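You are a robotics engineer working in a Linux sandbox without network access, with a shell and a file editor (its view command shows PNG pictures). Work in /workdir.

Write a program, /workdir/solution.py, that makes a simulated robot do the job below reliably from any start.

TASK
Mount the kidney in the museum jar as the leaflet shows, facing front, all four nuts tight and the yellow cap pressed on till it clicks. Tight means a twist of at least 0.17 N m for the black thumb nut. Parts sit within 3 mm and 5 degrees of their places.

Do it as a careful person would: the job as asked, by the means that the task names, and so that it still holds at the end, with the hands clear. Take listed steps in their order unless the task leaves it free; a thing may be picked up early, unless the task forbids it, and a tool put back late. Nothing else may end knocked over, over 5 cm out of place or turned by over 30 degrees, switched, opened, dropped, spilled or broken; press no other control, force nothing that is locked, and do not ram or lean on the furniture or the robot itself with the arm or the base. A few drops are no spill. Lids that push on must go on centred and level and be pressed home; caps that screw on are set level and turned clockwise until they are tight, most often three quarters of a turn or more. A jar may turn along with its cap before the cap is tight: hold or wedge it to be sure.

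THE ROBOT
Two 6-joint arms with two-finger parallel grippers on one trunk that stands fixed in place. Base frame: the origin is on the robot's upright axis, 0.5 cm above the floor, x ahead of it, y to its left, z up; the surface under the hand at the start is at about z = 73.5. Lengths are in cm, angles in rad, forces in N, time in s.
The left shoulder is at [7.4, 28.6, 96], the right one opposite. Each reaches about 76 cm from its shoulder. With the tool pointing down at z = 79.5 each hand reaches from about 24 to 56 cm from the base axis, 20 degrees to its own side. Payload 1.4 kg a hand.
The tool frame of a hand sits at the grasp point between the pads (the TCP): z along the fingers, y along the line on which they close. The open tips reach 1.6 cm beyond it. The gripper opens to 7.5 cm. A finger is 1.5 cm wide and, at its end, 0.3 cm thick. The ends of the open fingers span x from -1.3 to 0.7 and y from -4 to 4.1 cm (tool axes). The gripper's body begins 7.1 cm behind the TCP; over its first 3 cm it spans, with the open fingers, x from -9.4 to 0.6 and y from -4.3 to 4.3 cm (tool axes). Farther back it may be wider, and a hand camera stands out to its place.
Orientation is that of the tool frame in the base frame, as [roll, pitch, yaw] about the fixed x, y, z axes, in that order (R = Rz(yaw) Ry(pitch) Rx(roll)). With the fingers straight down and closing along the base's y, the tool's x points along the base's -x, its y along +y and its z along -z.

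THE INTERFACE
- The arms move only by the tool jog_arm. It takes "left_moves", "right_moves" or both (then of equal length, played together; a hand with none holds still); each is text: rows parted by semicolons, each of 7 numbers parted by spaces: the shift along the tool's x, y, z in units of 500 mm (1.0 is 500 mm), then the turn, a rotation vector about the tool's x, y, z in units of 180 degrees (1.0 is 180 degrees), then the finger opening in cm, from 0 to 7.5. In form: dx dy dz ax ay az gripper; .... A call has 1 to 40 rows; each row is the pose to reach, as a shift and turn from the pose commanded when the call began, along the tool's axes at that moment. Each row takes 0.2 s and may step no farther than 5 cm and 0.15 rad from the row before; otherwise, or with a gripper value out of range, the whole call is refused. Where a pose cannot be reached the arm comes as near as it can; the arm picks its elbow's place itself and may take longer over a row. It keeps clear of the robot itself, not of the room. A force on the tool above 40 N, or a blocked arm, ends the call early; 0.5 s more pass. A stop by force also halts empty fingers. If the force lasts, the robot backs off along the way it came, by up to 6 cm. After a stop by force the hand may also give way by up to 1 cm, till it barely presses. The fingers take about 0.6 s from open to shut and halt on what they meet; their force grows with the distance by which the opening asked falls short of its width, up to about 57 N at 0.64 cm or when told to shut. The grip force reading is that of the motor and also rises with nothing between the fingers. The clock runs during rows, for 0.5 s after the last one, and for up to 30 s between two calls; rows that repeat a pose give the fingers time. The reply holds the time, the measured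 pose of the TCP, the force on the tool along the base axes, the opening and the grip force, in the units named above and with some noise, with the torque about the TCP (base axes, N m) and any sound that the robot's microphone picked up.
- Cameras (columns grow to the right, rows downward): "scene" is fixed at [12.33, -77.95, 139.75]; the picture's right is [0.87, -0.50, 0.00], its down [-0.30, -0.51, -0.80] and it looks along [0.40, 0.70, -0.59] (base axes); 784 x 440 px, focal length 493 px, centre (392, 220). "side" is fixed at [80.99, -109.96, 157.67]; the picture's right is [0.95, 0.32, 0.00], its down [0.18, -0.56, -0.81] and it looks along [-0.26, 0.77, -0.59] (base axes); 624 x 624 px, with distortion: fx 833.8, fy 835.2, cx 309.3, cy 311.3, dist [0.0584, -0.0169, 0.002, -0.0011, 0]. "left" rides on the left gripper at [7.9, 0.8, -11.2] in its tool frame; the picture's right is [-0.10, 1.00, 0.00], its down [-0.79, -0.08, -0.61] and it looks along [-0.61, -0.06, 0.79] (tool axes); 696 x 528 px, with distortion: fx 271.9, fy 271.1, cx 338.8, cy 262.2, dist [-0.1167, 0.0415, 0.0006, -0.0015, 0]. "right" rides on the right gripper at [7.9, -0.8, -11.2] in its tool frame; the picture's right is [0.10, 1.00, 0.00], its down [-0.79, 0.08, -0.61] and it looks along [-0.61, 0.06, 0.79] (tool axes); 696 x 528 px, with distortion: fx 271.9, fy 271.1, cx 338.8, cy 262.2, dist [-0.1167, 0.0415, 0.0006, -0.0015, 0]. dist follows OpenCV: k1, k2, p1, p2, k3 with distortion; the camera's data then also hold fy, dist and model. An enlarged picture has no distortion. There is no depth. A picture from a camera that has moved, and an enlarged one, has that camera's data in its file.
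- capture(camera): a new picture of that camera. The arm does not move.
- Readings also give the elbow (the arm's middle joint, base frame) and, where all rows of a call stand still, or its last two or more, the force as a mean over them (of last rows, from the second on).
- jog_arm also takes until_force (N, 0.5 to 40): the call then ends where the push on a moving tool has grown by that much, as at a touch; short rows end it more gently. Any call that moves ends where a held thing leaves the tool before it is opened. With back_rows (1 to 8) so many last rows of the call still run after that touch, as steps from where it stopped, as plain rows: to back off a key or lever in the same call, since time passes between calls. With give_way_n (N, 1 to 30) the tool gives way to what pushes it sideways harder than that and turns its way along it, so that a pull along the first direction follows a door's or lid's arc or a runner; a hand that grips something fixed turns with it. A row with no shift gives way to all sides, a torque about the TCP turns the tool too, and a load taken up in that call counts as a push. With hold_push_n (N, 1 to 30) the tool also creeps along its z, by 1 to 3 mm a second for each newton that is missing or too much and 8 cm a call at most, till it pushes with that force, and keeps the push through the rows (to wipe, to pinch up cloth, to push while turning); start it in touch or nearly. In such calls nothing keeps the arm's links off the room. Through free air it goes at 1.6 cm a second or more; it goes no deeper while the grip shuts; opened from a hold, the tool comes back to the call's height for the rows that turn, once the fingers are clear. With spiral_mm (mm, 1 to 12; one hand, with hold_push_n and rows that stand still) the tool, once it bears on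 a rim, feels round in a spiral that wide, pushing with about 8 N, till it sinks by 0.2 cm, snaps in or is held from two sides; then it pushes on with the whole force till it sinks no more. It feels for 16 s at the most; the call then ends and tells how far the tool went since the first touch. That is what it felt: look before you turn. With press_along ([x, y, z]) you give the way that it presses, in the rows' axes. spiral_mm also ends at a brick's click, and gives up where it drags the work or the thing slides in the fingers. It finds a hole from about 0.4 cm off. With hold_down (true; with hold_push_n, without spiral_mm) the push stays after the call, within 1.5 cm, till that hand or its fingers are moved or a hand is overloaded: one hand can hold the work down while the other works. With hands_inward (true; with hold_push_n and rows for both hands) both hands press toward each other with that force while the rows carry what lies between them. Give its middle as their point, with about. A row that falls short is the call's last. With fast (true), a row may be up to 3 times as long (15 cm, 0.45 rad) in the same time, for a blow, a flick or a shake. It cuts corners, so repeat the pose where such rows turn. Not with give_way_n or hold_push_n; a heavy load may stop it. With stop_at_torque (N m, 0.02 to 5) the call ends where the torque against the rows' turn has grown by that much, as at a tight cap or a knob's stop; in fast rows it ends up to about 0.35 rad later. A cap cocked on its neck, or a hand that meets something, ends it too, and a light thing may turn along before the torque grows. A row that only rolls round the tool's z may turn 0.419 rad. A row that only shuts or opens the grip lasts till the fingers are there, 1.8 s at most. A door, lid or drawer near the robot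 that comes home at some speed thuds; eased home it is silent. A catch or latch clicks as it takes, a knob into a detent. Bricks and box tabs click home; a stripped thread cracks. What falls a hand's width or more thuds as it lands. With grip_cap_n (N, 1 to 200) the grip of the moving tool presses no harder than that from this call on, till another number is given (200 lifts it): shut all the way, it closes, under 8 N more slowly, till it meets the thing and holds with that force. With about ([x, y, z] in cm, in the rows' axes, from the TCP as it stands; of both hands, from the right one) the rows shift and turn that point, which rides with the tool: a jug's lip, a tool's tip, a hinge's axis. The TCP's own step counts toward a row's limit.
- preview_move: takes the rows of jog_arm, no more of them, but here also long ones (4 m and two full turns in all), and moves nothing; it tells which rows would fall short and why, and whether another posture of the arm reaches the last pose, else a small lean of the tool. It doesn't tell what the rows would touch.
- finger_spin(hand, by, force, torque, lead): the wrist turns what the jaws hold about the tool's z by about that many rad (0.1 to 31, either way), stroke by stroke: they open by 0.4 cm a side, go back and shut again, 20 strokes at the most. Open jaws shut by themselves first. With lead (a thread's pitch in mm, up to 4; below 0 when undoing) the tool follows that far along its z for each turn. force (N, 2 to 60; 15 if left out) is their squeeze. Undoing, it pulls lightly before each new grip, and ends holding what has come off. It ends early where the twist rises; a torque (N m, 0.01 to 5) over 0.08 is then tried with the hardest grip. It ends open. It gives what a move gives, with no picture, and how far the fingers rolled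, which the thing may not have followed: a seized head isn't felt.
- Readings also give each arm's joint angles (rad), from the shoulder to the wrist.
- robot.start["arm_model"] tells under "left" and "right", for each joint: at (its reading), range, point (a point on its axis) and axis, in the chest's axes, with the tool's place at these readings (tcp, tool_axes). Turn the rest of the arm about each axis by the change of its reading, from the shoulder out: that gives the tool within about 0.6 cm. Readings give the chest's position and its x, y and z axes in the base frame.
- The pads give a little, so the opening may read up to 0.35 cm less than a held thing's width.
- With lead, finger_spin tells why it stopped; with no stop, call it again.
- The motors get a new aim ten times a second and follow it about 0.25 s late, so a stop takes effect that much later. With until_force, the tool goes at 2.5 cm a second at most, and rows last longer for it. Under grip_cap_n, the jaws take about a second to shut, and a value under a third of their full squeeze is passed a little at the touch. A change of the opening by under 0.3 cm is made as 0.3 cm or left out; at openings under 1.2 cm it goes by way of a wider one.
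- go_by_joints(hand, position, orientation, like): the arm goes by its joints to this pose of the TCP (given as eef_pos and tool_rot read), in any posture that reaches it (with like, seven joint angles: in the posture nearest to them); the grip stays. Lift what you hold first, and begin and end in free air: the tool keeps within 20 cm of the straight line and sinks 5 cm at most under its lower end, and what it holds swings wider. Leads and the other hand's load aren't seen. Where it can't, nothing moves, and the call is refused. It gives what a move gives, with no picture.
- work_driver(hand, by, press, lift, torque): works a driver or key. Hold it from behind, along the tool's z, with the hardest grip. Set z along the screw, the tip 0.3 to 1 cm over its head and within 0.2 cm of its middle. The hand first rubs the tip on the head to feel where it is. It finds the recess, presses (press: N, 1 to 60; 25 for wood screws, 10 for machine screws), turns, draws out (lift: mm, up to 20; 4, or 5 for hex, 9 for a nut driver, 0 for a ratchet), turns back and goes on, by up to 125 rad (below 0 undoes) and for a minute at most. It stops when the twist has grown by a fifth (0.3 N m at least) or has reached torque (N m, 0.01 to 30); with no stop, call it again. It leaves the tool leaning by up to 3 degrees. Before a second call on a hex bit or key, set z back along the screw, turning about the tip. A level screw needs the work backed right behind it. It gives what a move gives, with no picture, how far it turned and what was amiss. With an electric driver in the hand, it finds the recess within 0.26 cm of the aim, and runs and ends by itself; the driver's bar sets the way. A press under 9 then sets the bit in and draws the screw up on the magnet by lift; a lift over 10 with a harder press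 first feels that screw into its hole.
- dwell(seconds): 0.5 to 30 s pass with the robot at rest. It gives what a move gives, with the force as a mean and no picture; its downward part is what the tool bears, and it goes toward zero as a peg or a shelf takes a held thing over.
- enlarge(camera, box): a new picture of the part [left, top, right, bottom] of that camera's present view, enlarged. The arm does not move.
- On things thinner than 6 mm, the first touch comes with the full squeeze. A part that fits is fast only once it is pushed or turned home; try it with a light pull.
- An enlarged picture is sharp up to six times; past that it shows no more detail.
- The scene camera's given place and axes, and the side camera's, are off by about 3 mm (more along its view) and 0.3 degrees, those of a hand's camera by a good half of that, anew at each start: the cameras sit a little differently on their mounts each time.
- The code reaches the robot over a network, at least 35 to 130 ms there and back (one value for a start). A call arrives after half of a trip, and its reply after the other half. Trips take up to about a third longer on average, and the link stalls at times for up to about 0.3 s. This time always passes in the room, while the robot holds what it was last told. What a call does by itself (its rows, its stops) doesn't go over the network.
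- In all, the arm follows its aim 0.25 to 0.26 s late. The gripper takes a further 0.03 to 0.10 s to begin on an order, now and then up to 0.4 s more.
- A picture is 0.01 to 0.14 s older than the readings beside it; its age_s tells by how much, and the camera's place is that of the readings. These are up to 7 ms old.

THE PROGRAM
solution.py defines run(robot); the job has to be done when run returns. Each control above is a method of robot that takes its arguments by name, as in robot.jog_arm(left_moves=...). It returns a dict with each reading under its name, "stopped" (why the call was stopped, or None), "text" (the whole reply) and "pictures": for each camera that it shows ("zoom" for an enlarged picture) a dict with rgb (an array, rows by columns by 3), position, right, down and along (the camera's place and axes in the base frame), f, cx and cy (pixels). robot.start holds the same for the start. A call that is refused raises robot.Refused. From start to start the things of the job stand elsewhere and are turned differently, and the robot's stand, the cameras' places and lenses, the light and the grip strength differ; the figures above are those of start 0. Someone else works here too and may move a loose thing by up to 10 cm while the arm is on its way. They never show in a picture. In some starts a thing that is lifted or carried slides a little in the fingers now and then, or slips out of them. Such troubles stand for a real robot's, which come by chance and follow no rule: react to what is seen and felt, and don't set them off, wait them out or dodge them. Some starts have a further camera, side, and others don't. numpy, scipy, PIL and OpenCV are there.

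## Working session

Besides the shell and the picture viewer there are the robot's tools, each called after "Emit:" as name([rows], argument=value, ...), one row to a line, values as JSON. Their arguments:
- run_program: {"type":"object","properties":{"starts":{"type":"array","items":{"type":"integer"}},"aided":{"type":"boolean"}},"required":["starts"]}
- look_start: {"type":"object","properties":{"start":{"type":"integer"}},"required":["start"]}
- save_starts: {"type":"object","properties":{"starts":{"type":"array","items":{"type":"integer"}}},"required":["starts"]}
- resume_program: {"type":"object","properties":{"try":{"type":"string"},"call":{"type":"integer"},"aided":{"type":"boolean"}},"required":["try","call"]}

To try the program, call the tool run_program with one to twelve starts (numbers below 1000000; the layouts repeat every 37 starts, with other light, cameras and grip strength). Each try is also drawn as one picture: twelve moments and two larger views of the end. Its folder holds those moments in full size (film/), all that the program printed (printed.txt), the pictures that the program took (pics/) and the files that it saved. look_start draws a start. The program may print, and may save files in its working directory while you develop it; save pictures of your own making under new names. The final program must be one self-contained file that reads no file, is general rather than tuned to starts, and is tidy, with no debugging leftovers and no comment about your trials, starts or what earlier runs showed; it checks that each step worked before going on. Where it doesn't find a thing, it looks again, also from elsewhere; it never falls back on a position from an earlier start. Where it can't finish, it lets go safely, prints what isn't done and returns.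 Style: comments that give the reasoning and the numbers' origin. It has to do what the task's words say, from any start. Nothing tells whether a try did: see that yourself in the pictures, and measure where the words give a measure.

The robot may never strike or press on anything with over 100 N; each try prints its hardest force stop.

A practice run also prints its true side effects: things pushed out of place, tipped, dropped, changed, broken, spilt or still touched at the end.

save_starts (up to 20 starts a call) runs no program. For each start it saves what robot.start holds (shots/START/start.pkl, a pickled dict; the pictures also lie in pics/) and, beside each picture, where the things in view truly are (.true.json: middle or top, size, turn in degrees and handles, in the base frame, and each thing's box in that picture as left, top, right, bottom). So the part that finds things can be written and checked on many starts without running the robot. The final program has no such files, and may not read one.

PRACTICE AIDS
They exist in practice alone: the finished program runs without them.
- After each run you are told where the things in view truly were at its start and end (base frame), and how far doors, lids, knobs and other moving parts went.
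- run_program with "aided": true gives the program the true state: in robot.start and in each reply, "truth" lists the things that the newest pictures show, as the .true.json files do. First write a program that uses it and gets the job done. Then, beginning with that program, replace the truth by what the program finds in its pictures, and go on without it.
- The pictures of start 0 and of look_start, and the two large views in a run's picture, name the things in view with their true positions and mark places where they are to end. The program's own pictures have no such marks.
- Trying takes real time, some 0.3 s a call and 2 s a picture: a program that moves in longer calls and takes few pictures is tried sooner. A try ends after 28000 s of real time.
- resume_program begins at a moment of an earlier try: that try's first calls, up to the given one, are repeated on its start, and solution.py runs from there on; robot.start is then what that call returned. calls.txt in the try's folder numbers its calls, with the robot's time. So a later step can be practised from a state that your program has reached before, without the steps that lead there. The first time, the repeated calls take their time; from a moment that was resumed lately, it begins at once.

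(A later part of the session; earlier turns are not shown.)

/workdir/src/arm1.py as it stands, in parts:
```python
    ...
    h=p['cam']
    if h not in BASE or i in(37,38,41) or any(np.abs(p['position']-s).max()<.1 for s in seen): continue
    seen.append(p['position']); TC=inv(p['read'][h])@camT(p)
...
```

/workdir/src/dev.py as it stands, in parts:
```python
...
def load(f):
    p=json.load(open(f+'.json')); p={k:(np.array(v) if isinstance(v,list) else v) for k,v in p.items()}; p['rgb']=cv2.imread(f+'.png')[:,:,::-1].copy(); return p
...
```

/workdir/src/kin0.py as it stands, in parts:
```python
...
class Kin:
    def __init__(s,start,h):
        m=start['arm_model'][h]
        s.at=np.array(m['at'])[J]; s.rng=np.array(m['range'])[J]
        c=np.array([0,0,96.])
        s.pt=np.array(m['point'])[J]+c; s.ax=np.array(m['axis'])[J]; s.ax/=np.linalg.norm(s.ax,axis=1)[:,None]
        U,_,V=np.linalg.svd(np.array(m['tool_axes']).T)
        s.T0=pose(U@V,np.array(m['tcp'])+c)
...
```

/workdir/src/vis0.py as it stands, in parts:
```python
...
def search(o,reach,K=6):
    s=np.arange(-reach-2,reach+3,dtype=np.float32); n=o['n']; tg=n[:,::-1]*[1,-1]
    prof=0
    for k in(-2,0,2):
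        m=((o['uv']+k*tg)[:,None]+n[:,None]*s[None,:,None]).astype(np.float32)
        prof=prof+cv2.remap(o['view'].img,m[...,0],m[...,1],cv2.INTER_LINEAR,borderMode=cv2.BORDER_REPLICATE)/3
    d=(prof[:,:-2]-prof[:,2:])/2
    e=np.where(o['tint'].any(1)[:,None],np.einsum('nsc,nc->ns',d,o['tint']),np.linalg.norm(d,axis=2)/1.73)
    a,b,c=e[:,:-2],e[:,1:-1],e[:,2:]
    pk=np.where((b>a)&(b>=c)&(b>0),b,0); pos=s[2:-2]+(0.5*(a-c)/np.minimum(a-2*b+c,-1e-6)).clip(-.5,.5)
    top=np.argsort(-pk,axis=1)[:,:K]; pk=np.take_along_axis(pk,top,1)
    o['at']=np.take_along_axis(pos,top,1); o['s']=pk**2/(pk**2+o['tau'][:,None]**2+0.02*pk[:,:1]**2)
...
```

View /workdir/v/a.jpg

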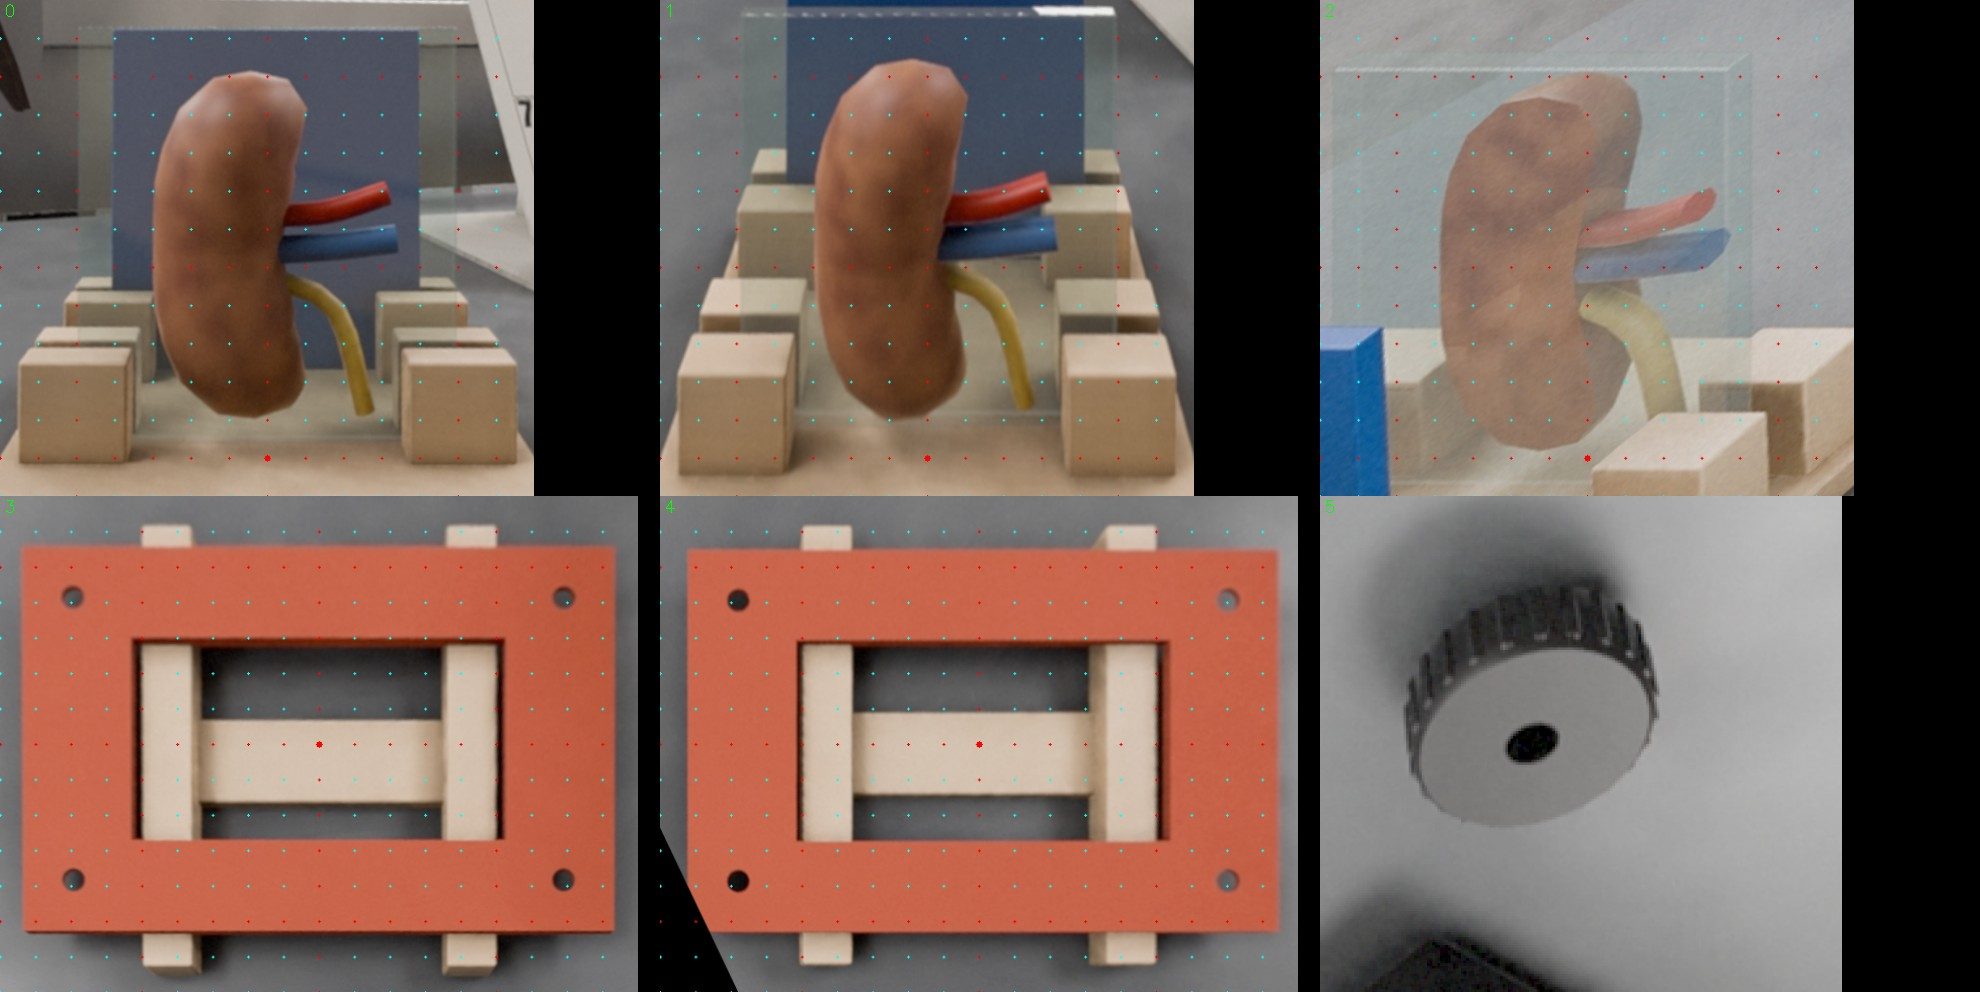

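```bash
mkdir -p /workdir/p && cd /workdir && cat > p/1_base.py <<'E'
"""Mount the kidney in the museum jar, in the order of the leaflet.

HEADER
"""
import cv2
import numpy as np
from scipy.linalg import block_diag
from scipy.spatial import ConvexHull
from scipy.spatial.transform import Rotation

DEG = np.pi / 180


class Trouble(Exception):
    """A step did not work out."""


# ---------------------------------------------------------------------------
# Poses are 4 x 4 matrices. These helpers broadcast over arrays of them.
# ---------------------------------------------------------------------------

def shift(x=0.0, y=0.0, z=0.0):
    p = np.stack(np.broadcast_arrays(x, y, z), -1)
    T = np.tile(np.eye(4), p.shape[:-1] + (1, 1))
    T[..., :3, 3] = p
    return T


def turn(axis, angle):
    i, j = {"x": (1, 2), "y": (2, 0), "z": (0, 1)}[axis]
    T = np.tile(np.eye(4), np.shape(angle) + (1, 1))
    T[..., i, i] = T[..., j, j] = np.cos(angle)
    T[..., j, i] = np.sin(angle)
    T[..., i, j] = -np.sin(angle)
    return T


inv = np.linalg.inv


def apply(T, points):
    """Points (n x 3) carried by a pose, or by each of several poses."""
    return np.asarray(points, float) @ np.swapaxes(T[..., :3, :3], -1, -2) + T[..., None, :3, 3]


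def nudge(T, step):
    """T after a shift and a rotation vector, both in its own axes."""
    D = shift(*step[:3])
    D[:3, :3] = Rotation.from_rotvec(step[3:]).as_matrix()
    return T @ D


def gap(A, B):
    """The step that nudges A into B."""
    D = inv(A) @ B
    return np.r_[D[:3, 3], Rotation.from_matrix(D[:3, :3]).as_rotvec()]


def norm(v):
    return np.linalg.norm(v, axis=-1)


def unit(v):
    return np.asarray(v, float) / np.maximum(norm(v), 1e-12)[..., None]


def yaw_of(T):
    return np.arctan2(T[..., 1, 0], T[..., 0, 0])


def wrap(angle):
    return (angle + np.pi) % (2 * np.pi) - np.pi


def grid(*values):
    """All combinations of the given values, one to a row."""
    return np.stack(np.meshgrid(*values, indexing="ij"), -1).reshape(-1, len(values)).astype(float)


# ---------------------------------------------------------------------------
# Kinematics. Lengths and limits are those of robot.start["arm_model"], with
# each joint counted from the posture in which the upper arm stands upright and
# the forearm and the hand point straight ahead.
# ---------------------------------------------------------------------------

SHOULDERS = {"left": shift(6, 30, 96), "right": shift(6, -30, 96)}
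JOINTS = [("z", (0, 0, 0)), ("y", (2, 0, 0)), ("y", (0, 0, 26.4)),
          ("y", (24.5, 0, 6)), ("z", (7.4, 0, 0)), ("x", (0, 0, 0))]
WRIST_TO_TOOL = shift(16.63, 0, -4.4) @ turn("y", np.pi / 2)
LOWEST = np.array([-2.5, -1.535, -1.535, -1.535, -1.535, -2.059])
HIGHEST = np.array([2.5, 2.059, 1.483, 1.535, 1.535, 2.059])
PAD = (0.1, 0.0, 1.1)      # the middle of a fingertip's gripping face, in tool axes
PAD_HEIGHT = 0.78          # how far the tip's lowest corner lies under it, at 25 to 55 degrees of lean


def links(q):
    """The frames of the six joints and of the tool, seen from the shoulder."""
    T, frames = np.eye(4), []
    for i, (axis, offset) in enumerate(JOINTS):
        T = T @ shift(*offset) @ turn(axis, q[..., i])
        frames.append(T)
    return frames + [T @ WRIST_TO_TOOL]


def forward(q):
    return links(q)[-1]


def inverse(T):
    """Joint angles (elbow up) for tool poses seen from the shoulder, and the reach left over."""
    W = T @ inv(WRIST_TO_TOOL)
    swing = np.arctan2(W[..., 1, 3], W[..., 0, 3])
    W = turn("z", -swing) @ W
    pitch = np.arctan2(-W[..., 2, 0], W[..., 0, 0])
    out = W[..., 0, 3] - 2 - 7.4 * np.cos(pitch)
    up = W[..., 2, 3] + 7.4 * np.sin(pitch)
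    upper, fore, span = 26.4, np.hypot(24.5, 6), np.hypot(out, up)
    bend = np.arccos(np.clip((span ** 2 - upper ** 2 - fore ** 2) / (2 * upper * fore), -1, 1))
    shoulder = np.arctan2(out, up) - np.arctan2(fore * np.sin(bend), upper + fore * np.cos(bend))
    elbow = bend - np.arctan2(24.5, 6)
    q = np.stack([swing, shoulder, elbow, pitch - shoulder - elbow,
                  np.arcsin(np.clip(W[..., 1, 0], -1, 1)), np.arctan2(-W[..., 1, 2], W[..., 1, 1])], -1)
    return q, upper + fore - span


def jacobian(q, point=(0, 0, 0)):
    """How a point of the tool shifts and turns (shoulder axes) with each joint."""
    *frames, tool = links(q)
    axes = np.array([F[:3, "xyz".index(axis)] for F, (axis, _) in zip(frames, JOINTS)])
    levers = apply(tool, [point]) - [F[:3, 3] for F in frames]
    return np.vstack([np.cross(axes, levers).T, axes.T])


def weight_torques(q):
    """What the arm's own weight puts on each joint (N m), from rough masses of its links."""
    frames = links(q)
    p = [F[..., :3, 3] / 100 for F in frames]
    masses = [(1, 1.2, (p[1] + p[2]) / 2), (2, 0.9, (p[2] + p[3]) / 2),
              (3, 0.8, 0.3 * p[3] + 0.7 * p[4]), (5, 0.8, p[5] + 0.08 * frames[5][..., :3, 0])]
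    return np.stack([sum((np.cross(at - p[j], [0, 0, -9.8 * kg]) * frames[j][..., :3, "xyz".index(axis)]).sum(-1)
                         for link, kg, at in masses if link >= j)
                     for j, (axis, _) in enumerate(JOINTS)], -1)


def leaning(heading, lean):
    """A tool with its pads at the origin, closing level, leant from straight down toward a heading."""
    return turn("z", heading) @ turn("y", np.pi - lean) @ inv(shift(*PAD))


E
cat > p/2_shapes.py <<'E'
# ---------------------------------------------------------------------------
# Shapes. Sizes in cm, measured on close-up pictures from several sides. Each
# thing has its origin under its middle, x along its long side and z up; the
# jar's label and the kidney face -y.
# ---------------------------------------------------------------------------

# How an outline shows: the change of colour from outside to inside (zeros: any
# change), and the grey levels a pixel at which it counts as clear.
LOOKS = {"dark": ([-1 / 3] * 3, 3.0), "bright": ([1 / 3] * 3, 3.0), "red": ([1, -0.5, -0.5], 5.0),
         "blue": ([-0.8, -0.2, 1], 3.0), "yellow": ([0.5, 0.5, -1], 5.0), "wood": ([1, 0, -0.7], 3.0),
         "plain": ([0, 0, 0], 2.5), "steel": ([0, 0, 0], 5.0), "glass": ([0, 0, 0], 1.3)}

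STUDS = np.array([[-6.8, 3.9], [6.8, -3.9], [6.8, 3.9], [-6.8, -3.9]])   # crosswise, as nuts are tightened
STUD_TOP = 16.73
JAR_FLOOR = 2.2
FLANGE_TOP = 14.0
FRONT_GROOVE, REAR_GROOVE = 0.355, 1.955      # y of their middles; they are 0.62 wide
SHEET_HEIGHT = 11.2
GASKET_THICKNESS, LID_THICKNESS = 0.4, 0.8
LID_TOP = FLANGE_TOP + GASKET_THICKNESS + LID_THICKNESS
NECK_TOP = 2.8
REST_HEIGHT = 1.4


def both(half):
    return -half, half


def lathe(profile, x=0.0, y=0.0, n=32):
    """Points on upright circles, given as (radius, z)."""
    a = np.arange(n) * 2 * np.pi / n
    return np.vstack([np.c_[x + r * np.cos(a), y + r * np.sin(a), np.full(n, z)] for r, z in profile])


def rectangle(half_x, half_y, z):
    return grid(both(half_x), both(half_y), [z])[[0, 1, 3, 2]]


class Shape:
    """Edges to look for, solids that hide what lies behind them, and boxes to keep clear of."""

    def __init__(self):
        self.edges = np.zeros((0, 18))
        self.solids = []
        self.boxes = []
        self.points = np.zeros((0, 3))

    def _add(self, edges, look, weight, crease):
        """Edges are (end, end, normal, normal). Facets of a round side make no crease."""
        tint, level = LOOKS[look]
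        rows = [np.r_[a, b, m, n, tint, level, weight, crease * (np.dot(m, n) < 0.6)] for a, b, m, n in edges]
        self.edges = np.vstack([self.edges, rows])

    def convex(self, points, look=None, weight=1.0, crease=0.0, solid=True, above=-np.inf):
        """A convex part. Edges no higher than `above` are left out: shadows blur them."""
        hull = ConvexHull(points)
        planes = hull.equations
        if solid:
            self.solids.append(np.unique(planes.round(5), axis=0))
        if look:
            edges = [(*points[np.delete(hull.simplices[i], k)], planes[i, :3], planes[j, :3])
                     for i, neighbours in enumerate(hull.neighbors) for k, j in enumerate(neighbours)
                     if j > i and planes[i, :3] @ planes[j, :3] < 0.99999]
            self._add([e for e in edges if max(e[0][2], e[1][2]) > above + 1e-3], look, weight, crease)

    def opening(self, rim, look, weight=1.0, crease=1.0):
        """The rim of a hole in a top face."""
        edges = []
        for a, b in zip(rim, np.roll(rim, -1, 0)):
            wall = unit(np.cross(b - a, [0, 0, 1]))
            edges.append((a, b, [0, 0, 1], wall * np.sign(wall @ (rim.mean(0) - a))))
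        self._add(edges, look, weight, crease)

    def box(self, x, y, z):
        """Room that the thing takes up. Returns the corners; points every 1.5 cm mark the box's edges."""
        self.boxes.append(np.sort([x, y, z]))
        points = grid(*[np.linspace(a, b, int(abs(b - a) / 1.5) + 2) for a, b in (x, y, z)])
        on_faces = sum(np.isin(points[:, i], ends) for i, ends in enumerate((x, y, z)))
        self.points = np.vstack([self.points, points[on_faces >= 2]])
        return grid(x, y, z)


def jar_shape():
    s = Shape()
    s.box(both(9), both(6.5), (0, 1.52))
    s.box(both(5.8), both(3.4), (1.52, FLANGE_TOP))
    s.convex(np.vstack([grid(both(9), both(6.38), (0.12, 1.4)), grid(both(8.88), both(6.5), (0.12, 1.4)),
                        grid(both(8.88), both(6.38), (0, 1.52))]), "dark", above=0.12)
    s.convex(s.box(both(8.2), both(5.3), (13.2, FLANGE_TOP)), "glass", 0.7, 0.5, solid=False)
    for x in (-5.2, -4.6), (4.6, 5.2):
        for a, b in (-0.46, 0.04), (0.67, 1.64), (2.27, 2.8):
            s.convex(np.vstack([grid(x, (a, b), (JAR_FLOOR, 13.1)), grid(x, (a + 0.2, b - 0.2), [13.71])]),
                     "plain", 0.6, 0.5)
    for x, y in STUDS:
        s.box((x - 0.25, x + 0.25), (y - 0.25, y + 0.25), (FLANGE_TOP, STUD_TOP))
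        s.convex(lathe([(0.25, FLANGE_TOP), (0.25, STUD_TOP - 0.17), (0.14, STUD_TOP)], x, y, 16), "steel", 1.5)
    return s


def holder_shape():
    s = Shape()
    s.convex(s.box(both(7), both(6), (0, 0.78)), "wood", crease=0.5, above=0)
    for x in (-6.38, -3.62), (3.62, 6.38):
        for y in (-4.0, -2.73), (-2.06, -0.83), (2.0, 3.28), (3.94, 5.18):
            s.convex(s.box(x, y, (0.78, 3.38)), "steel", 0.5, 1.0, above=0.78)
    return s


def plate_shape():
    s = Shape()
    s.convex(s.box(both(5.1), both(0.22), (0, SHEET_HEIGHT)), "blue", crease=0.3)
    return s


def mount_shape():
    s = Shape()
    s.convex(s.box(both(5.1), both(0.23), (0, SHEET_HEIGHT)), "glass", crease=0.6, solid=False)
    s.box((-3, 1.05), (-2.05, -0.23), (1.6, 9.6))
    s.box((-2, 0.6), (-1.2, -0.23), (1.0, 10.2))
    s.box((1, 3.5), (-1.2, -0.23), (1.0, 7.4))
    # The kidney is a low dome on this outline (x, z). It is known less well than the glass.
    outline = np.array([(-3, 5.6), (-2.92, 7.4), (-2.5, 9), (-1.5, 10), (-0.45, 10.22), (0.5, 10), (1.05, 9.2),
                        (1, 2), (0.55, 1.25), (-0.4, 0.98), (-1.5, 1.2), (-2.45, 2.2), (-2.92, 3.8)])
    middle = np.array([-1, 5.6])
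    s.convex(np.vstack([np.insert(middle + (outline - middle) * scale, 1, y, axis=1) for y, scale in
                        ((-0.23, 1), (-0.9, (0.97, 0.98)), (-1.6, (0.7, 0.9)), (-2.05, (0.25, 0.7)))]), "red", 0.3)
    return s


def gasket_shape():
    s = Shape()
    z = (0, GASKET_THICKNESS)
    s.convex(s.box(both(8.2), both(5.3), z), "red", crease=0.3, solid=False)
    s.opening(rectangle(5.19, 2.8, GASKET_THICKNESS), "red", crease=0.3)
    for side in -1, 1:
        s.convex(grid(both(8.2), (2.8 * side, 5.3 * side), z))
        s.convex(grid((5.19 * side, 8.2 * side), both(5.3), z))
    for x, y in STUDS:
        s.opening(lathe([(0.3, GASKET_THICKNESS)], x, y), "red", 2.0)
    return s


def rest_shape():
    s = Shape()
    s.box(both(3.6), both(1.2), (0, 0.8))
    for x in (-5, -3.6), (3.6, 5):
        s.convex(s.box(x, both(6.2), (0, REST_HEIGHT)))
    return s


def lid_shape():
    s = Shape()
    s.convex(s.box(both(8.2), both(5.3), (0, LID_THICKNESS)), "glass", crease=0.7, solid=False)
    s.box(both(1), both(1), (LID_THICKNESS, NECK_TOP))
    s.convex(lathe([(1.0, LID_THICKNESS), (1.0, NECK_TOP)]), "steel", 2.0, 1.0)
    s.opening(lathe([(0.58, NECK_TOP)]), "steel", 2.0)
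    for x, y in STUDS:
        s.opening(lathe([(0.32, LID_THICKNESS)], x, y), "glass")
    return s


def nut_shape():
    s = Shape()
    s.box(both(1.1), both(1.1), (0, 1.4))
    s.convex(lathe([(1.23, 0.45), (1.23, 1.25), (1.2, 1.4)]), "dark", above=0.45)
    s.opening(lathe([(0.26, 1.4)]), "bright", 2.0)
    return s


def cap_shape():
    s = Shape()
    s.box(both(1.2), both(1.2), (0, 1.6))
    s.convex(lathe([(1.35, 0), (1.35, 1.5), (1.25, 1.6)]), "yellow")
    return s


# A finger from its tip to its root: tool z, the x of its two edges, and its thickness.
FINGER = np.array([(1.7, -0.35, 0.6, 0.22), (0, -1.6, 0.8, 0.5), (-1, -2.3, 0.9, 0.7), (-3, -3.8, 1.05, 1.35),
                   (-4.4, -5.2, 1.15, 1.85), (-5.7, -9.3, 1.3, 2.4), (-9, -9.4, 1.3, 2.4)])


def hand_shape(opening):
    """What of a hand hides things, with 1 mm to spare."""
    s = Shape()
    for side in -1, 1:
        for part in FINGER[:3], FINGER[2:5], FINGER[4:]:
            s.convex(np.vstack([grid((a - 0.1, b + 0.1), side * (opening / 2 + np.array([-0.1, t + 0.1])), [z + 0.1])
                                for z, a, b, t in part]))
    s.convex(grid((-9.4, 0.8), both(4.6), (-6.3, -10.1)))
    s.convex(grid((-8, -1.2), both(3.3), (-10, -24)))
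    return s


def hand_balls(opening):
    """A hand as balls (x, y, z, radius): points on the fingers, then body, motor and camera."""
    balls = []
    for z in 1.7, 1.1, 0.4, -0.3, -1, -1.8, -2.6, -3.5, -4.4, -5.1, -5.7, -7.3, -9:
        a, b, thickness = (np.interp(-z, -FINGER[:, 0], FINGER[:, i]) for i in (1, 2, 3))
        y = opening / 2 + np.array([0, thickness])
        balls.append(grid(np.linspace(a, b, min(int(b - a) + 2, 6)), np.r_[y, -y], [z], [0]))
    return np.vstack(balls + [grid((-7.8, -4.4, -1), (-2.7, 0, 2.7), [-8.6], [1.8]),
                              grid([-4.4], [0], (-11.5, -15), [3.4]),
                              [(1.5, 0, -12, 1), (4.5, 0, -12, 1), (8.3, 0, -12, 2)]])


E
cat > p/3_vision.py <<'E'
# ---------------------------------------------------------------------------
# The belief: where the things are and how the arms' readings err, as one
# Gaussian that each picture sharpens (an iterated Kalman filter). The things
# thus double as calibration targets for the arms.
# ---------------------------------------------------------------------------

def on_table(distance, angle):
    """The spread of a pose that can only slide and turn on a level top."""
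    return [distance, distance, 0, 0, 0, angle]


class Frame:
    """An uncertain pose that rides on a parent frame."""

    def __init__(self, belief, T, parent, spread):
        self.belief, self.value, self.parent = belief, T, parent
        self.slots = len(belief.covariance) + np.arange(len(spread))
        self.shape = None
        self.known = True
        belief.covariance = block_diag(belief.covariance, np.diag(np.square(spread)))
        belief.frames.append(self)

    def local(self):
        return self.value

    def move(self, step):
        self.value = nudge(self.value, step)

    def twists(self):
        """The nudge that each of its numbers gives it."""
        return np.eye(6)

    def chain(self):
        return [self] + (self.parent.chain() if self.parent else [])

    @property
    def pose(self):
        return self.parent.pose @ self.local() if self.parent else self.local()

    def loosen(self, spread):
        self.belief.covariance[self.slots, self.slots] += np.square(spread)


class Thing(Frame):
    def __init__(self, belief, name, shape):
        super().__init__(belief, np.eye(4), None, np.zeros(6))
        self.name, self.shape, self.known = name, shape, False

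    def put(self, parent, T, spread):
        """Forget what was known: the thing is now about at T on that parent."""
        self.parent, self.value, self.known = parent, T, True
        self.belief.covariance[self.slots] = self.belief.covariance[:, self.slots] = 0
        self.loosen(spread)


class Tool(Frame):
    """The true tool, given the joint readings: each joint has an offset, some play, and sags under weight."""

    # Spreads, from fits of the hand cameras' true poses to their readings (rad, rad, rad per N m).
    OFFSET = np.array([0.005, 0.015, 0.015, 0.04, 0.03, 0.06])
    PLAY = np.array([0.8, 0.6, 0.8, 1.5, 2.0, 2.5]) * 1e-3
    SAG = np.array([0, 0.8, 0.8, 7, 7, 0]) * 1e-3

    def __init__(self, belief, shoulder):
        super().__init__(belief, np.r_[np.zeros(12), self.SAG], shoulder, np.r_[self.OFFSET, self.PLAY, 0.7 * self.SAG])
        self.readings = np.zeros(6)

    def error(self, q):
        offset, play, sag = self.value.reshape(3, 6)
        return offset + play + sag * weight_torques(q)

    def local(self):
        return forward(self.readings + self.error(self.readings))

    def move(self, step):
        self.value = self.value + step

    def twists(self):
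        R = self.local()[:3, :3].T
        J = block_diag(R, R) @ jacobian(self.readings + self.error(self.readings))
        return np.hstack([J, J, J * weight_torques(self.readings)])

    def read(self, q):
        """Take new readings. What was learnt of the play fades as the arm travels."""
        kept = np.exp(-np.abs(q - self.readings).max() / 0.2)
        self.readings = q
        self.value = self.value * np.repeat([1, kept, 1], 6)
        self.belief.covariance[self.slots[6:12]] *= kept
        self.belief.covariance[:, self.slots[6:12]] *= kept
        self.loosen(np.r_[np.zeros(6), self.PLAY * np.sqrt(1 - kept ** 2), np.zeros(6)])


class View:
    """An enlarged (hence undistorted) picture. It holds good until its camera moves."""

    def __init__(self, picture, camera):
        self.camera, self.rgb, self.f = camera, picture["rgb"], picture["f"]
        self.centre = np.array([picture["cx"], picture["cy"]]) - 0.5
        self.size = np.array(self.rgb.shape[1::-1])
        self.smooth = cv2.GaussianBlur(self.rgb.astype(np.float32), (0, 0), 0.9)

    def project(self, points):
        seen = apply(inv(self.camera.pose), points)
        return seen[..., :2] / np.maximum(seen[..., 2:], 1e-3) * self.f + self.centre

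    def sample(self, pixels):
        u, v = np.moveaxis(pixels.clip(-9, 9999).astype(np.float32), -1, 0)
        return cv2.remap(self.smooth, u, v, cv2.INTER_LINEAR, borderMode=cv2.BORDER_REPLICATE)


class Outline:
    """Points along the edges of a thing that a view should show, and the edges found beside them."""

    SPACING = 5        # pixels between the points
    KEPT = 8           # edges kept for each point

    def __init__(self, view, thing):
        self.view, self.thing = view, thing
        E, W, C = thing.shape.edges, thing.pose, view.camera.pose
        a, b, first, second = E[:, 0:3], E[:, 3:6], E[:, 6:9], E[:, 9:12]
        eye = (inv(W) @ C)[:3, 3]
        facing = [((eye - a) * n).sum(1) > 0 for n in (first, second)]
        rim = facing[0] != facing[1]
        shown = rim | (facing[0] & facing[1] & (E[:, 17] > 0))
        length = norm(view.project(apply(W, a)) - view.project(apply(W, b))).clip(0, 1500) * shown
        ends = np.cumsum(length)
        along = np.arange(self.SPACING / 2, ends[-1], self.SPACING)
        i = np.searchsorted(ends, along)
        points = b[i] + (a[i] - b[i]) * ((ends[i] - along) / length[i])[:, None]
        outward = unit(np.cross(b[i] - a[i], points - eye))
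        outward = outward * np.sign((outward * (first + second)[i]).sum(1))[:, None] @ W[:3, :3].T
        world = apply(W, points)
        pixels = view.project(world)
        pixel_size = norm(world - C[:3, 3])[:, None] / view.f
        good = (pixels > 4).all(1) & (pixels < view.size - 5).all(1)
        good[good] = ~thing.belief.hidden(C[:3, 3], world[good])
        # An outline that runs right beside something nearer would be taken for that one's.
        beside = world + (2.5 * outward + 10 * unit(C[:3, 3] - world)) * pixel_size
        check = good & rim[i]
        good[check] = ~thing.belief.hidden(C[:3, 3], beside[check])
        i = i[good]
        self.points, self.pixels, self.pixel_size = points[good], pixels[good], pixel_size[good, 0]
        self.normals = unit((outward[good] @ C[:3, :3])[:, :2])
        self.tint, self.level = E[i, 12:15] * rim[i, None], E[i, 15]
        self.weight = E[i, 16] * np.where(rim[i], 1, E[i, 17])
        self.stride = np.clip(length[i] / 20, 0.7, 2.5)

    def search(self, reach):
        """Find the strongest edges within `reach` pixels across the outline, averaging along it."""
        across = np.arange(-reach - 2, reach + 3)
        line = self.pixels[:, None] + self.normals[:, None] * across[:, None]
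        tangent = (self.normals[:, ::-1] * [1, -1] * self.stride[:, None])[:, None]
        profile = sum(self.view.sample(line + k * tangent) for k in range(-2, 3)) / 5
        change = (profile[:, :-2] - profile[:, 2:]) / 2
        slope = np.where(self.tint.any(1)[:, None], np.einsum("nsc,nc->ns", change, self.tint), norm(change) / 1.73)
        before, here, after = slope[:, :-2], slope[:, 1:-1], slope[:, 2:]
        peaks = np.where((here > before) & (here >= after) & (here > 0), here, 0)
        places = across[2:-2] + (0.5 * (before - after) / np.minimum(before - 2 * here + after, -1e-6)).clip(-0.5, 0.5)
        best = np.argsort(-peaks, axis=1)[:, :self.KEPT]
        peaks = np.take_along_axis(peaks, best, 1) ** 2
        self.places = np.take_along_axis(places, best, 1)
        self.clarity = peaks / (peaks + self.level[:, None] ** 2 + 0.02 * peaks[:, :1])

    def slopes(self):
        """How far each point moves across the outline (pixels) with each number of the belief."""
        C = self.view.camera.pose
        world = apply(self.thing.pose, self.points)
        seen = apply(inv(C), world)
        depth = seen[:, 2:]
        pull = np.c_[self.normals, -(self.normals * seen[:, :2] / depth).sum(1)] * self.view.f / depth @ C[:3, :3].T
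        return self.thing.belief.slopes(self.thing, self.view.camera, world, pull)

    def matches(self):
        """For each point, how much better an edge lies under it now than a little to its sides (up to 1)."""
        now = ((self.view.project(apply(self.thing.pose, self.points)) - self.pixels) * self.normals).sum(1)
        blur = np.hypot(1.0, 0.02 / self.pixel_size)[:, None]
        chance = np.mean([nearest_edge(self.places, self.clarity, now + k, blur)[1] for k in (-7, -5, 5, 7)])
        return (nearest_edge(self.places, self.clarity, now, blur)[1] - chance) / max(0.8 - chance, 0.3)


def nearest_edge(places, clarity, now, blur):
    """The way to the edge that each point most likely belongs to, and the trust in it."""
    likely = clarity * np.exp(-0.5 * ((places - now[:, None]) / blur) ** 2)
    return (likely * places).sum(1) / (likely.sum(1) + 1e-12) - now, likely.max(1) / (likely.max(1) + 0.25)


class Belief:
    def __init__(self):
        self.frames = []
        self.covariance = np.zeros((0, 0))
        self.random = np.random.default_rng(0)

    def save(self):
        return self.covariance.copy(), [(f.value, f.parent, f.known) for f in self.frames]

    def restore(self, saved):
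        self.covariance = saved[0].copy()
        for frame, state in zip(self.frames, saved[1]):
            frame.value, frame.parent, frame.known = state

    def move(self, step):
        for frame in self.frames:
            frame.move(step[frame.slots])

    def hidden(self, eye, points):
        """Which points have a solid between them and the eye."""
        out = np.zeros(len(points), bool)
        for frame in self.frames:
            if frame.known and frame.shape and len(points):
                planes = (np.vstack(frame.shape.solids) @ inv(frame.pose)).astype(np.float32)
                starts = np.cumsum([0] + [len(s) for s in frame.shape.solids[:-1]])
                rate = planes[:, :3] @ (points - eye).astype(np.float32).T + np.float32(1e-9)
                # Solids count 0.1 mm smaller, so that they don't hide their own edges.
                cut = -(planes[:, :3] @ eye + planes[:, 3] + 0.01).astype(np.float32)[:, None] / rate
                enters = np.maximum.reduceat(np.where(rate < 0, cut, 0), starts).clip(0, None)
                leaves = np.minimum.reduceat(np.where(rate > 0, cut, 1), starts).clip(None, 1)
                out |= (enters < leaves).any(0)
        return out

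    def slopes(self, mover, watcher, points, directions):
        """How far points on one frame move along directions, as seen from another, with each number."""
        J = np.zeros((len(points), len(self.covariance)))
        for frame in set(mover.chain()) ^ set(watcher.chain()):
            W = frame.pose
            local = np.c_[directions @ W[:3, :3], np.cross(points - W[:3, 3], directions) @ W[:3, :3]]
            J[:, frame.slots] = local @ frame.twists() * (1 if frame in mover.chain() else -1)
        return J

    def tie(self, thing, camera, spread):
        """Take in that a thing lies within `spread` cm of the line of sight it is now believed on."""
        place = thing.pose[:3, 3]
        across = np.linalg.svd([place - camera.pose[:3, 3]])[2][1:]
        J = self.slopes(thing, camera, np.array([place, place]), across)
        PJ = self.covariance @ J.T
        self.covariance = self.covariance - PJ @ np.linalg.solve(J @ PJ + np.eye(2) * spread ** 2, PJ.T)

    def _hunt(self, A, places, clarity, weight, gone, width, reach):
        """Cross-entropy search, along the ways in which the belief is least sure, for the step that
        lays most points on edges. Steps count in standard deviations; A turns them into pixels."""
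        pick = self.random.choice(len(weight), 300, p=weight / weight.sum())
        _, sizes, ways = np.linalg.svd(A[pick], full_matrices=False)
        ways = ways[:max(1, min(10, (sizes > 0.4 * np.sqrt(len(pick))).sum()))]
        pixels = np.arange(-reach - 1, reach + 2)
        moves = (A[pick] @ ways.T).astype(np.float32)
        blurs = np.geomspace(max(reach / 9, 1.5), 1.3, 9)
        tables = [np.pad((clarity[pick, :, None] * np.exp(-0.5 * ((places[pick, :, None] - pixels[1:-1]) / blur) ** 2))
                         .max(1), ((0, 0), (1, 1))).astype(np.float32).ravel() for blur in blurs]
        rows = np.arange(len(pick)) * len(pixels)
        found = []
        for start in width * np.array([0.3, 0.7, 1.0, 1.4])[:2 + 2 * (reach > 20)]:
            middle, root = np.zeros(len(ways)), np.eye(len(ways)) * start
            for table in tables:
                steps = middle + self.random.standard_normal((800, len(ways))) @ root.T
                at = (steps.astype(np.float32) @ moves.T + (reach + 1.5)).clip(0, len(pixels) - 1).astype(np.int32)
                score = table[rows + at].sum(1) - 0.4 * ((steps + ways @ gone) ** 2).sum(1)
                best = steps[np.argsort(-score)[:40]]
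                middle = best[:12].mean(0)
                root = np.linalg.cholesky(np.atleast_2d(np.cov(best.T)) + 0.12 * root @ root.T)
            found.append((score.max(), middle @ ways))
        return max(found, key=lambda f: f[0])[1]

    def observe(self, views, things):
        """Lay the things' outlines on the pictures. Returns for each thing in view how well it fits (up to 1)."""
        n = len(self.covariance)
        root = np.linalg.cholesky(self.covariance + 1e-12 * np.eye(n))
        gone, information, outlines = np.zeros(n), np.eye(n), []
        for width in 1.0, 0.3, 0.0, 0.0:
            outlines = [Outline(view, thing) for view in views for thing in things]
            outlines = [o for o in outlines if len(o.points) >= 5]
            if not outlines:
                break
            A = np.vstack([o.slopes() for o in outlines]) @ root
            doubt = np.percentile(norm(A), 90) * width
            reach = int(np.clip(2.5 * doubt, 10, 80))
            for o in outlines:
                o.search(reach)
            places, clarity, weight, pixel_size = (np.concatenate([getattr(o, name) for o in outlines])
                                                   for name in ("places", "clarity", "weight", "pixel_size"))
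            step = self._hunt(A, places, clarity, weight, gone, width, reach) if doubt > 1.5 else np.zeros(n)
            # Errors along an outline hang together: count it as 60 free points at most, each good
            # to 0.6 pixels and to 0.12 mm of the shape.
            worth = np.concatenate([o.weight * min(1, 60 / o.weight.sum()) for o in outlines])
            worth = worth / (0.6 ** 2 + (0.012 / pixel_size) ** 2)
            for blur in np.geomspace(2.2, 0.9, 8):
                way, trust = nearest_edge(places, clarity, A @ step, blur)
                weighted = A.T * (worth * trust)
                information = weighted @ A + np.eye(n)
                step = step + np.linalg.solve(information, weighted @ way - step - gone)
            self.move(root @ step)
            gone += step
        self.covariance = root @ np.linalg.solve(information, root.T)
        fits = {}
        for thing in things:
            own = [o for o in outlines if o.thing is thing]
            if own:
                fits[thing] = sum(o.matches() @ o.weight for o in own) / sum(o.weight.sum() for o in own)
        return fits


# ---------------------------------------------------------------------------
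# First guesses, by colour, on a picture laid flat on the table.
# ---------------------------------------------------------------------------

MAP_X, MAP_Y, MAP_STEP = (15, 98), (-70, 66), 1 / 3      # a little more than the arms reach

# For each kind: colour, the height at which that shows, half sizes of the patch and of its hole.
PATCHES = {"jar": ("dark", 1.2, (9, 6.5), (5.5, 3.2)), "holder": ("wood", 1.0, (7, 6), None),
           "gasket": ("red", 1.8, (8.2, 5.3), (5.2, 2.8)), "lid": ("white", 2.4, (1.1, 1.1), None),
           "nut": ("dark", 1.0, (1.2, 1.2), None), "cap": ("yellow", 1.0, (1.3, 1.3), None)}


def guesses(view, kind, table):
    """Places on the table (x, y, yaw) that have the colour and the size of that kind of thing, best first."""
    colour, height, size, hole = PATCHES[kind]
    xs, ys = np.arange(*MAP_X, MAP_STEP), np.arange(*MAP_Y, MAP_STEP)
    points = grid(xs, ys, [table.pose[2, 3] + height])
    pixels = view.project(points)
    shown = (pixels > 0).all(1) & (pixels < view.size).all(1)
    shown[shown] = ~table.belief.hidden(view.camera.pose[:3, 3], points[shown])
    shown = shown.reshape(len(xs), len(ys))
    if shown.sum() < 100:
        return []
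    flat = view.sample(pixels.reshape(len(xs), len(ys), 2)) + 8
    flat /= np.median(flat[shown], axis=0)           # most of it is grey: this takes out the colour cast
    light = flat.mean(2)
    red, green, blue = np.moveaxis(flat, 2, 0) / light
    small = size[0] < 2
    if small:
        light = light * 80 / cv2.medianBlur((light * 80).clip(1, 255).astype(np.uint8), 25)
    else:
        light = light * 80 / cv2.medianBlur((light * 80).clip(1, 255).astype(np.uint8), 121)

    def ramp(value, zero, one):
        return np.clip((value - zero) / (one - zero), 0, 1)

    evidence = shown * {"dark": ramp(light, 0.9, 0.55) * ramp(abs(red - blue), 0.45, 0.25),
                        "white": ramp(light, 1.05, 1.5) * ramp(abs(red - blue), 0.3, 0.2),
                        "red": ramp(red - green, 0.3, 0.5),
                        "yellow": ramp(green - blue, 0.2, 0.45) * ramp(red - green, 0.55, 0.4),
                        "wood": ramp(red - blue, 0.1, 0.22) * ramp(red - green, 0.45, 0.3)}[colour]
    radius = int((np.hypot(*size) + 2) / MAP_STEP)
    cells = np.arange(-radius, radius + 1) * MAP_STEP
    yaws = [0.0] if small else np.arange(-180, 0, 7.5) * DEG
    scores = []
    for yaw in yaws:
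        x, y = np.abs(apply(turn("z", -yaw), grid(cells, cells, [0])))[:, :2].T.reshape(2, len(cells), -1)
        outside = np.hypot(x, y) - size[0] if small else np.maximum(x - size[0], y - size[1])
        patch = (outside < 0) & ~((x < hole[0]) & (y < hole[1]) if hole else np.False_)
        around = (outside > 0.7) & (outside < 2)
        scores.append(cv2.filter2D(evidence.astype(np.float32), -1, patch / patch.sum() - 1.5 * around / around.sum()))
    score, best = np.max(scores, 0), np.argmax(scores, 0)
    peaks = np.argwhere((score == cv2.dilate(score, np.ones((9, 9)))) & (score > 0.12))
    return [(xs[i], ys[j], yaws[best[i, j]]) for i, j in sorted(peaks, key=lambda p: -score[p[0], p[1]])]


E
cat > src/d.py <<'E'
import sys,json,glob,pickle,time
for f in sorted(glob.glob('/workdir/p/[1-8]*.py')): exec(compile(open(f).read(),f,'exec'))
np.set_printoptions(precision=2,suppress=True,linewidth=220)
LAY=pickle.load(open('/workdir/v/lay.pkl','rb'))
def camT(c):
    U,_,V=np.linalg.svd(np.array([c['right'],c['down'],c['along']]).T); T=shift(*c['position']); T[:3,:3]=U@V; return T
def montage(ims,f='a.jpg',cols=3,w=660,bgr=False,labels=None):
    h=int(w*524/696); o=[]
    for i,im in enumerate(ims):
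        s=min(w/im.shape[1],h/im.shape[0]); im=cv2.resize(im if bgr else im[:,:,::-1],None,fx=s,fy=s,interpolation=cv2.INTER_AREA)[:h,:w]
        c=np.zeros((h,w,3),np.uint8); c[:im.shape[0],:im.shape[1]]=im; cv2.putText(c,str(labels[i] if labels else i),(4,16),0,0.55,(0,255,0),1); o.append(c)
    while len(o)%cols: o.append(o[0]*0)
    cv2.imwrite('/workdir/v/'+f,np.vstack([np.hstack(o[i:i+cols]) for i in range(0,len(o),cols)]),[cv2.IMWRITE_JPEG_QUALITY,90])
E
cat > /tmp/t.py <<'E'
exec(open('/workdir/src/d.py').read())
for k in(8,15,16,18,19,24,25,27):
    P=pickle.load(open('runs/007_start%d/data.pkl'%k,'rb')); o=LAY[k]
    for p in P:
        b=Belief(); table=Frame(b,shift(z=74),None,[0,0,1,0,0,0]); cam=Frame(b,camT(p),None,np.zeros(6))
        for h in SHOULDERS: Frame(b,p['read'][h],None,np.zeros(6)).shape=hand_shape(7.5)
        v=View(p,cam); s='%2d %5s'%(k,p['cam']); t=time.time()
        for kind in PATCHES:
            g=np.array(guesses(v,kind,table)).reshape(-1,3); s+=' | '+kind
            for T in (o['nuts'] if kind=='nut' else [o[kind]]):
                d=norm(g[:,:2]-T[:2,3]); 
                if len(d) and d.min()<6: i=d.argmin() if kind=='nut' else np.argmax(d<6); s+=' %d'%i+('' if kind=='nut' else '(%.1f)'%d[i] if kind in('lid','cap') else '(%.1f,%3d)'%(d[i],wrap(g[i,2]-yaw_of(T))/DEG))
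                else: s+=' --'
        print(s,'%.1f'%(time.time()-t))
E
python3 /tmp/t.py
```

```text
 8  left | jar 0(4.7, -2) | holder -- | gasket 0(5.0,  3) | lid -- | nut -- -- 4 2 | cap -- 1.1
 8 right | jar 0(1.8, -2) | holder -- | gasket 0(2.2, -4) | lid 21(1.5) | nut 1 3 0 2 | cap 1(3.7) 1.0
 8 scene | jar 3(2.3, -2) | holder 0(0.7,  3) | gasket 0(0.4, -4) | lid 27(2.8) | nut 1 7 3 2 | cap 0(1.2) 1.0
15  left | jar 0(4.9, -2) | holder -- | gasket 0(2.7, -4) | lid 21(5.1) | nut 0 1 0 2 | cap 0(5.4) 1.1
15 right | jar 0(0.7, -9) | holder 0(4.0,-68) | gasket 0(4.1, -4) | lid 3(0.6) | nut 3 4 1 0 | cap 1(1.6) 1.0
15 scene | jar 2(1.3, -2) | holder 0(0.1,  0) | gasket 0(0.3,  3) | lid 26(1.6) | nut 5 0 1 2 | cap 1(0.2) 1.0
16  left | jar 0(1.4,  2) | holder 0(4.3,-14) | gasket 0(2.1,  2) | lid 22(4.0) | nut 1 0 3 2 | cap 0(2.1) 1.0
16 right | jar 0(4.1,  2) | holder 6(4.6, 15) | gasket 0(3.9,  2) | lid 7(1.9) | nut 2 1 3 0 | cap 1(1.8) 0.9
16 scene | jar 11(2.3,  2) | holder 0(0.5,  0) | gasket 0(0.4,  2) | lid 22(4.7) | nut 2 58 1 0 | cap -- 1.2
18  left | jar 0(3.5, -2) | holder 0(2.2,-14) | gasket 0(2.4,  1) | lid 18(2.9) | nut 2 1 3 0 | cap 0(4.7) 1.1
18 right | jar 0(1.5, -2) | holder 1(5.4,-89) | gasket 0(3.7, -5) | lid 5(4.6) | nut 0 42 2 1 | cap 3(0.6) 1.0
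18 scene | jar 6(1.2,-16) | holder 0(0.8,  0) | gasket 0(1.0,  1) | lid -- | nut 3 7 2 5 | cap 1(0.4) 1.0
19  left | jar 0(4.3, -1) | holder 0(3.0,  8) | gasket 0(2.8, -3) | lid -- | nut 1 -- 65 65 | cap -- 1.1
19 right | jar 0(2.7, -1) | holder 36(5.4, 31) | gasket 2(5.3, -3) | lid 7(1.6) | nut 3 1 2 0 | cap 2(1.3) 1.0
19 scene | jar 1(1.0, -1) | holder 0(0.5,  1) | gasket 0(1.1, -3) | lid 3(0.7) | nut 2 3 1 0 | cap 0(0.2) 1.1
24  left | jar 2(3.0,  2) | holder 0(5.0,  0) | gasket 0(3.9,  3) | lid -- | nut 0 1 2 1 | cap 0(5.4) 1.0
24 right | jar 0(1.0,  2) | holder 0(2.9, 31) | gasket 0(0.3,  3) | lid 5(1.9) | nut 3 0 2 1 | cap 0(0.3) 1.1
24 scene | jar 1(2.1,  2) | holder 0(0.4,  0) | gasket 0(0.3, -4) | lid 1(0.3) | nut 2 0 3 1 | cap 0(0.6) 1.1
25  left | jar 0(0.5, -1) | holder 0(1.3,  1) | gasket 0(1.5,  0) | lid 24(5.3) | nut 2 1 4 0 | cap 0(4.1) 1.1
25 right | jar 0(3.4, -1) | holder -- | gasket 1(6.0,  6) | lid 11(1.8) | nut 3 0 2 1 | cap 1(1.3) 1.0
25 scene | jar 0(2.5, -1) | holder 0(0.7,  1) | gasket 0(0.6,  0) | lid 0(0.4) | nut 1 2 3 0 | cap 0(1.1) 1.0
27  left | jar 0(2.5, -3) | holder 0(0.5, -4) | gasket 0(1.0,  0) | lid 38(3.5) | nut 2 2 4 1 | cap 0(5.0) 1.0
27 right | jar 0(5.8,  4) | holder -- | gasket 0(5.8,  0) | lid 7(3.3) | nut 1 0 3 2 | cap 2(2.9) 1.0
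27 scene | jar 2(4.5,-85) | holder 0(0.5, -4) | gasket 0(0.6,  0) | lid 26(1.3) | nut 0 1 3 2 | cap 0(1.1) 1.0
```

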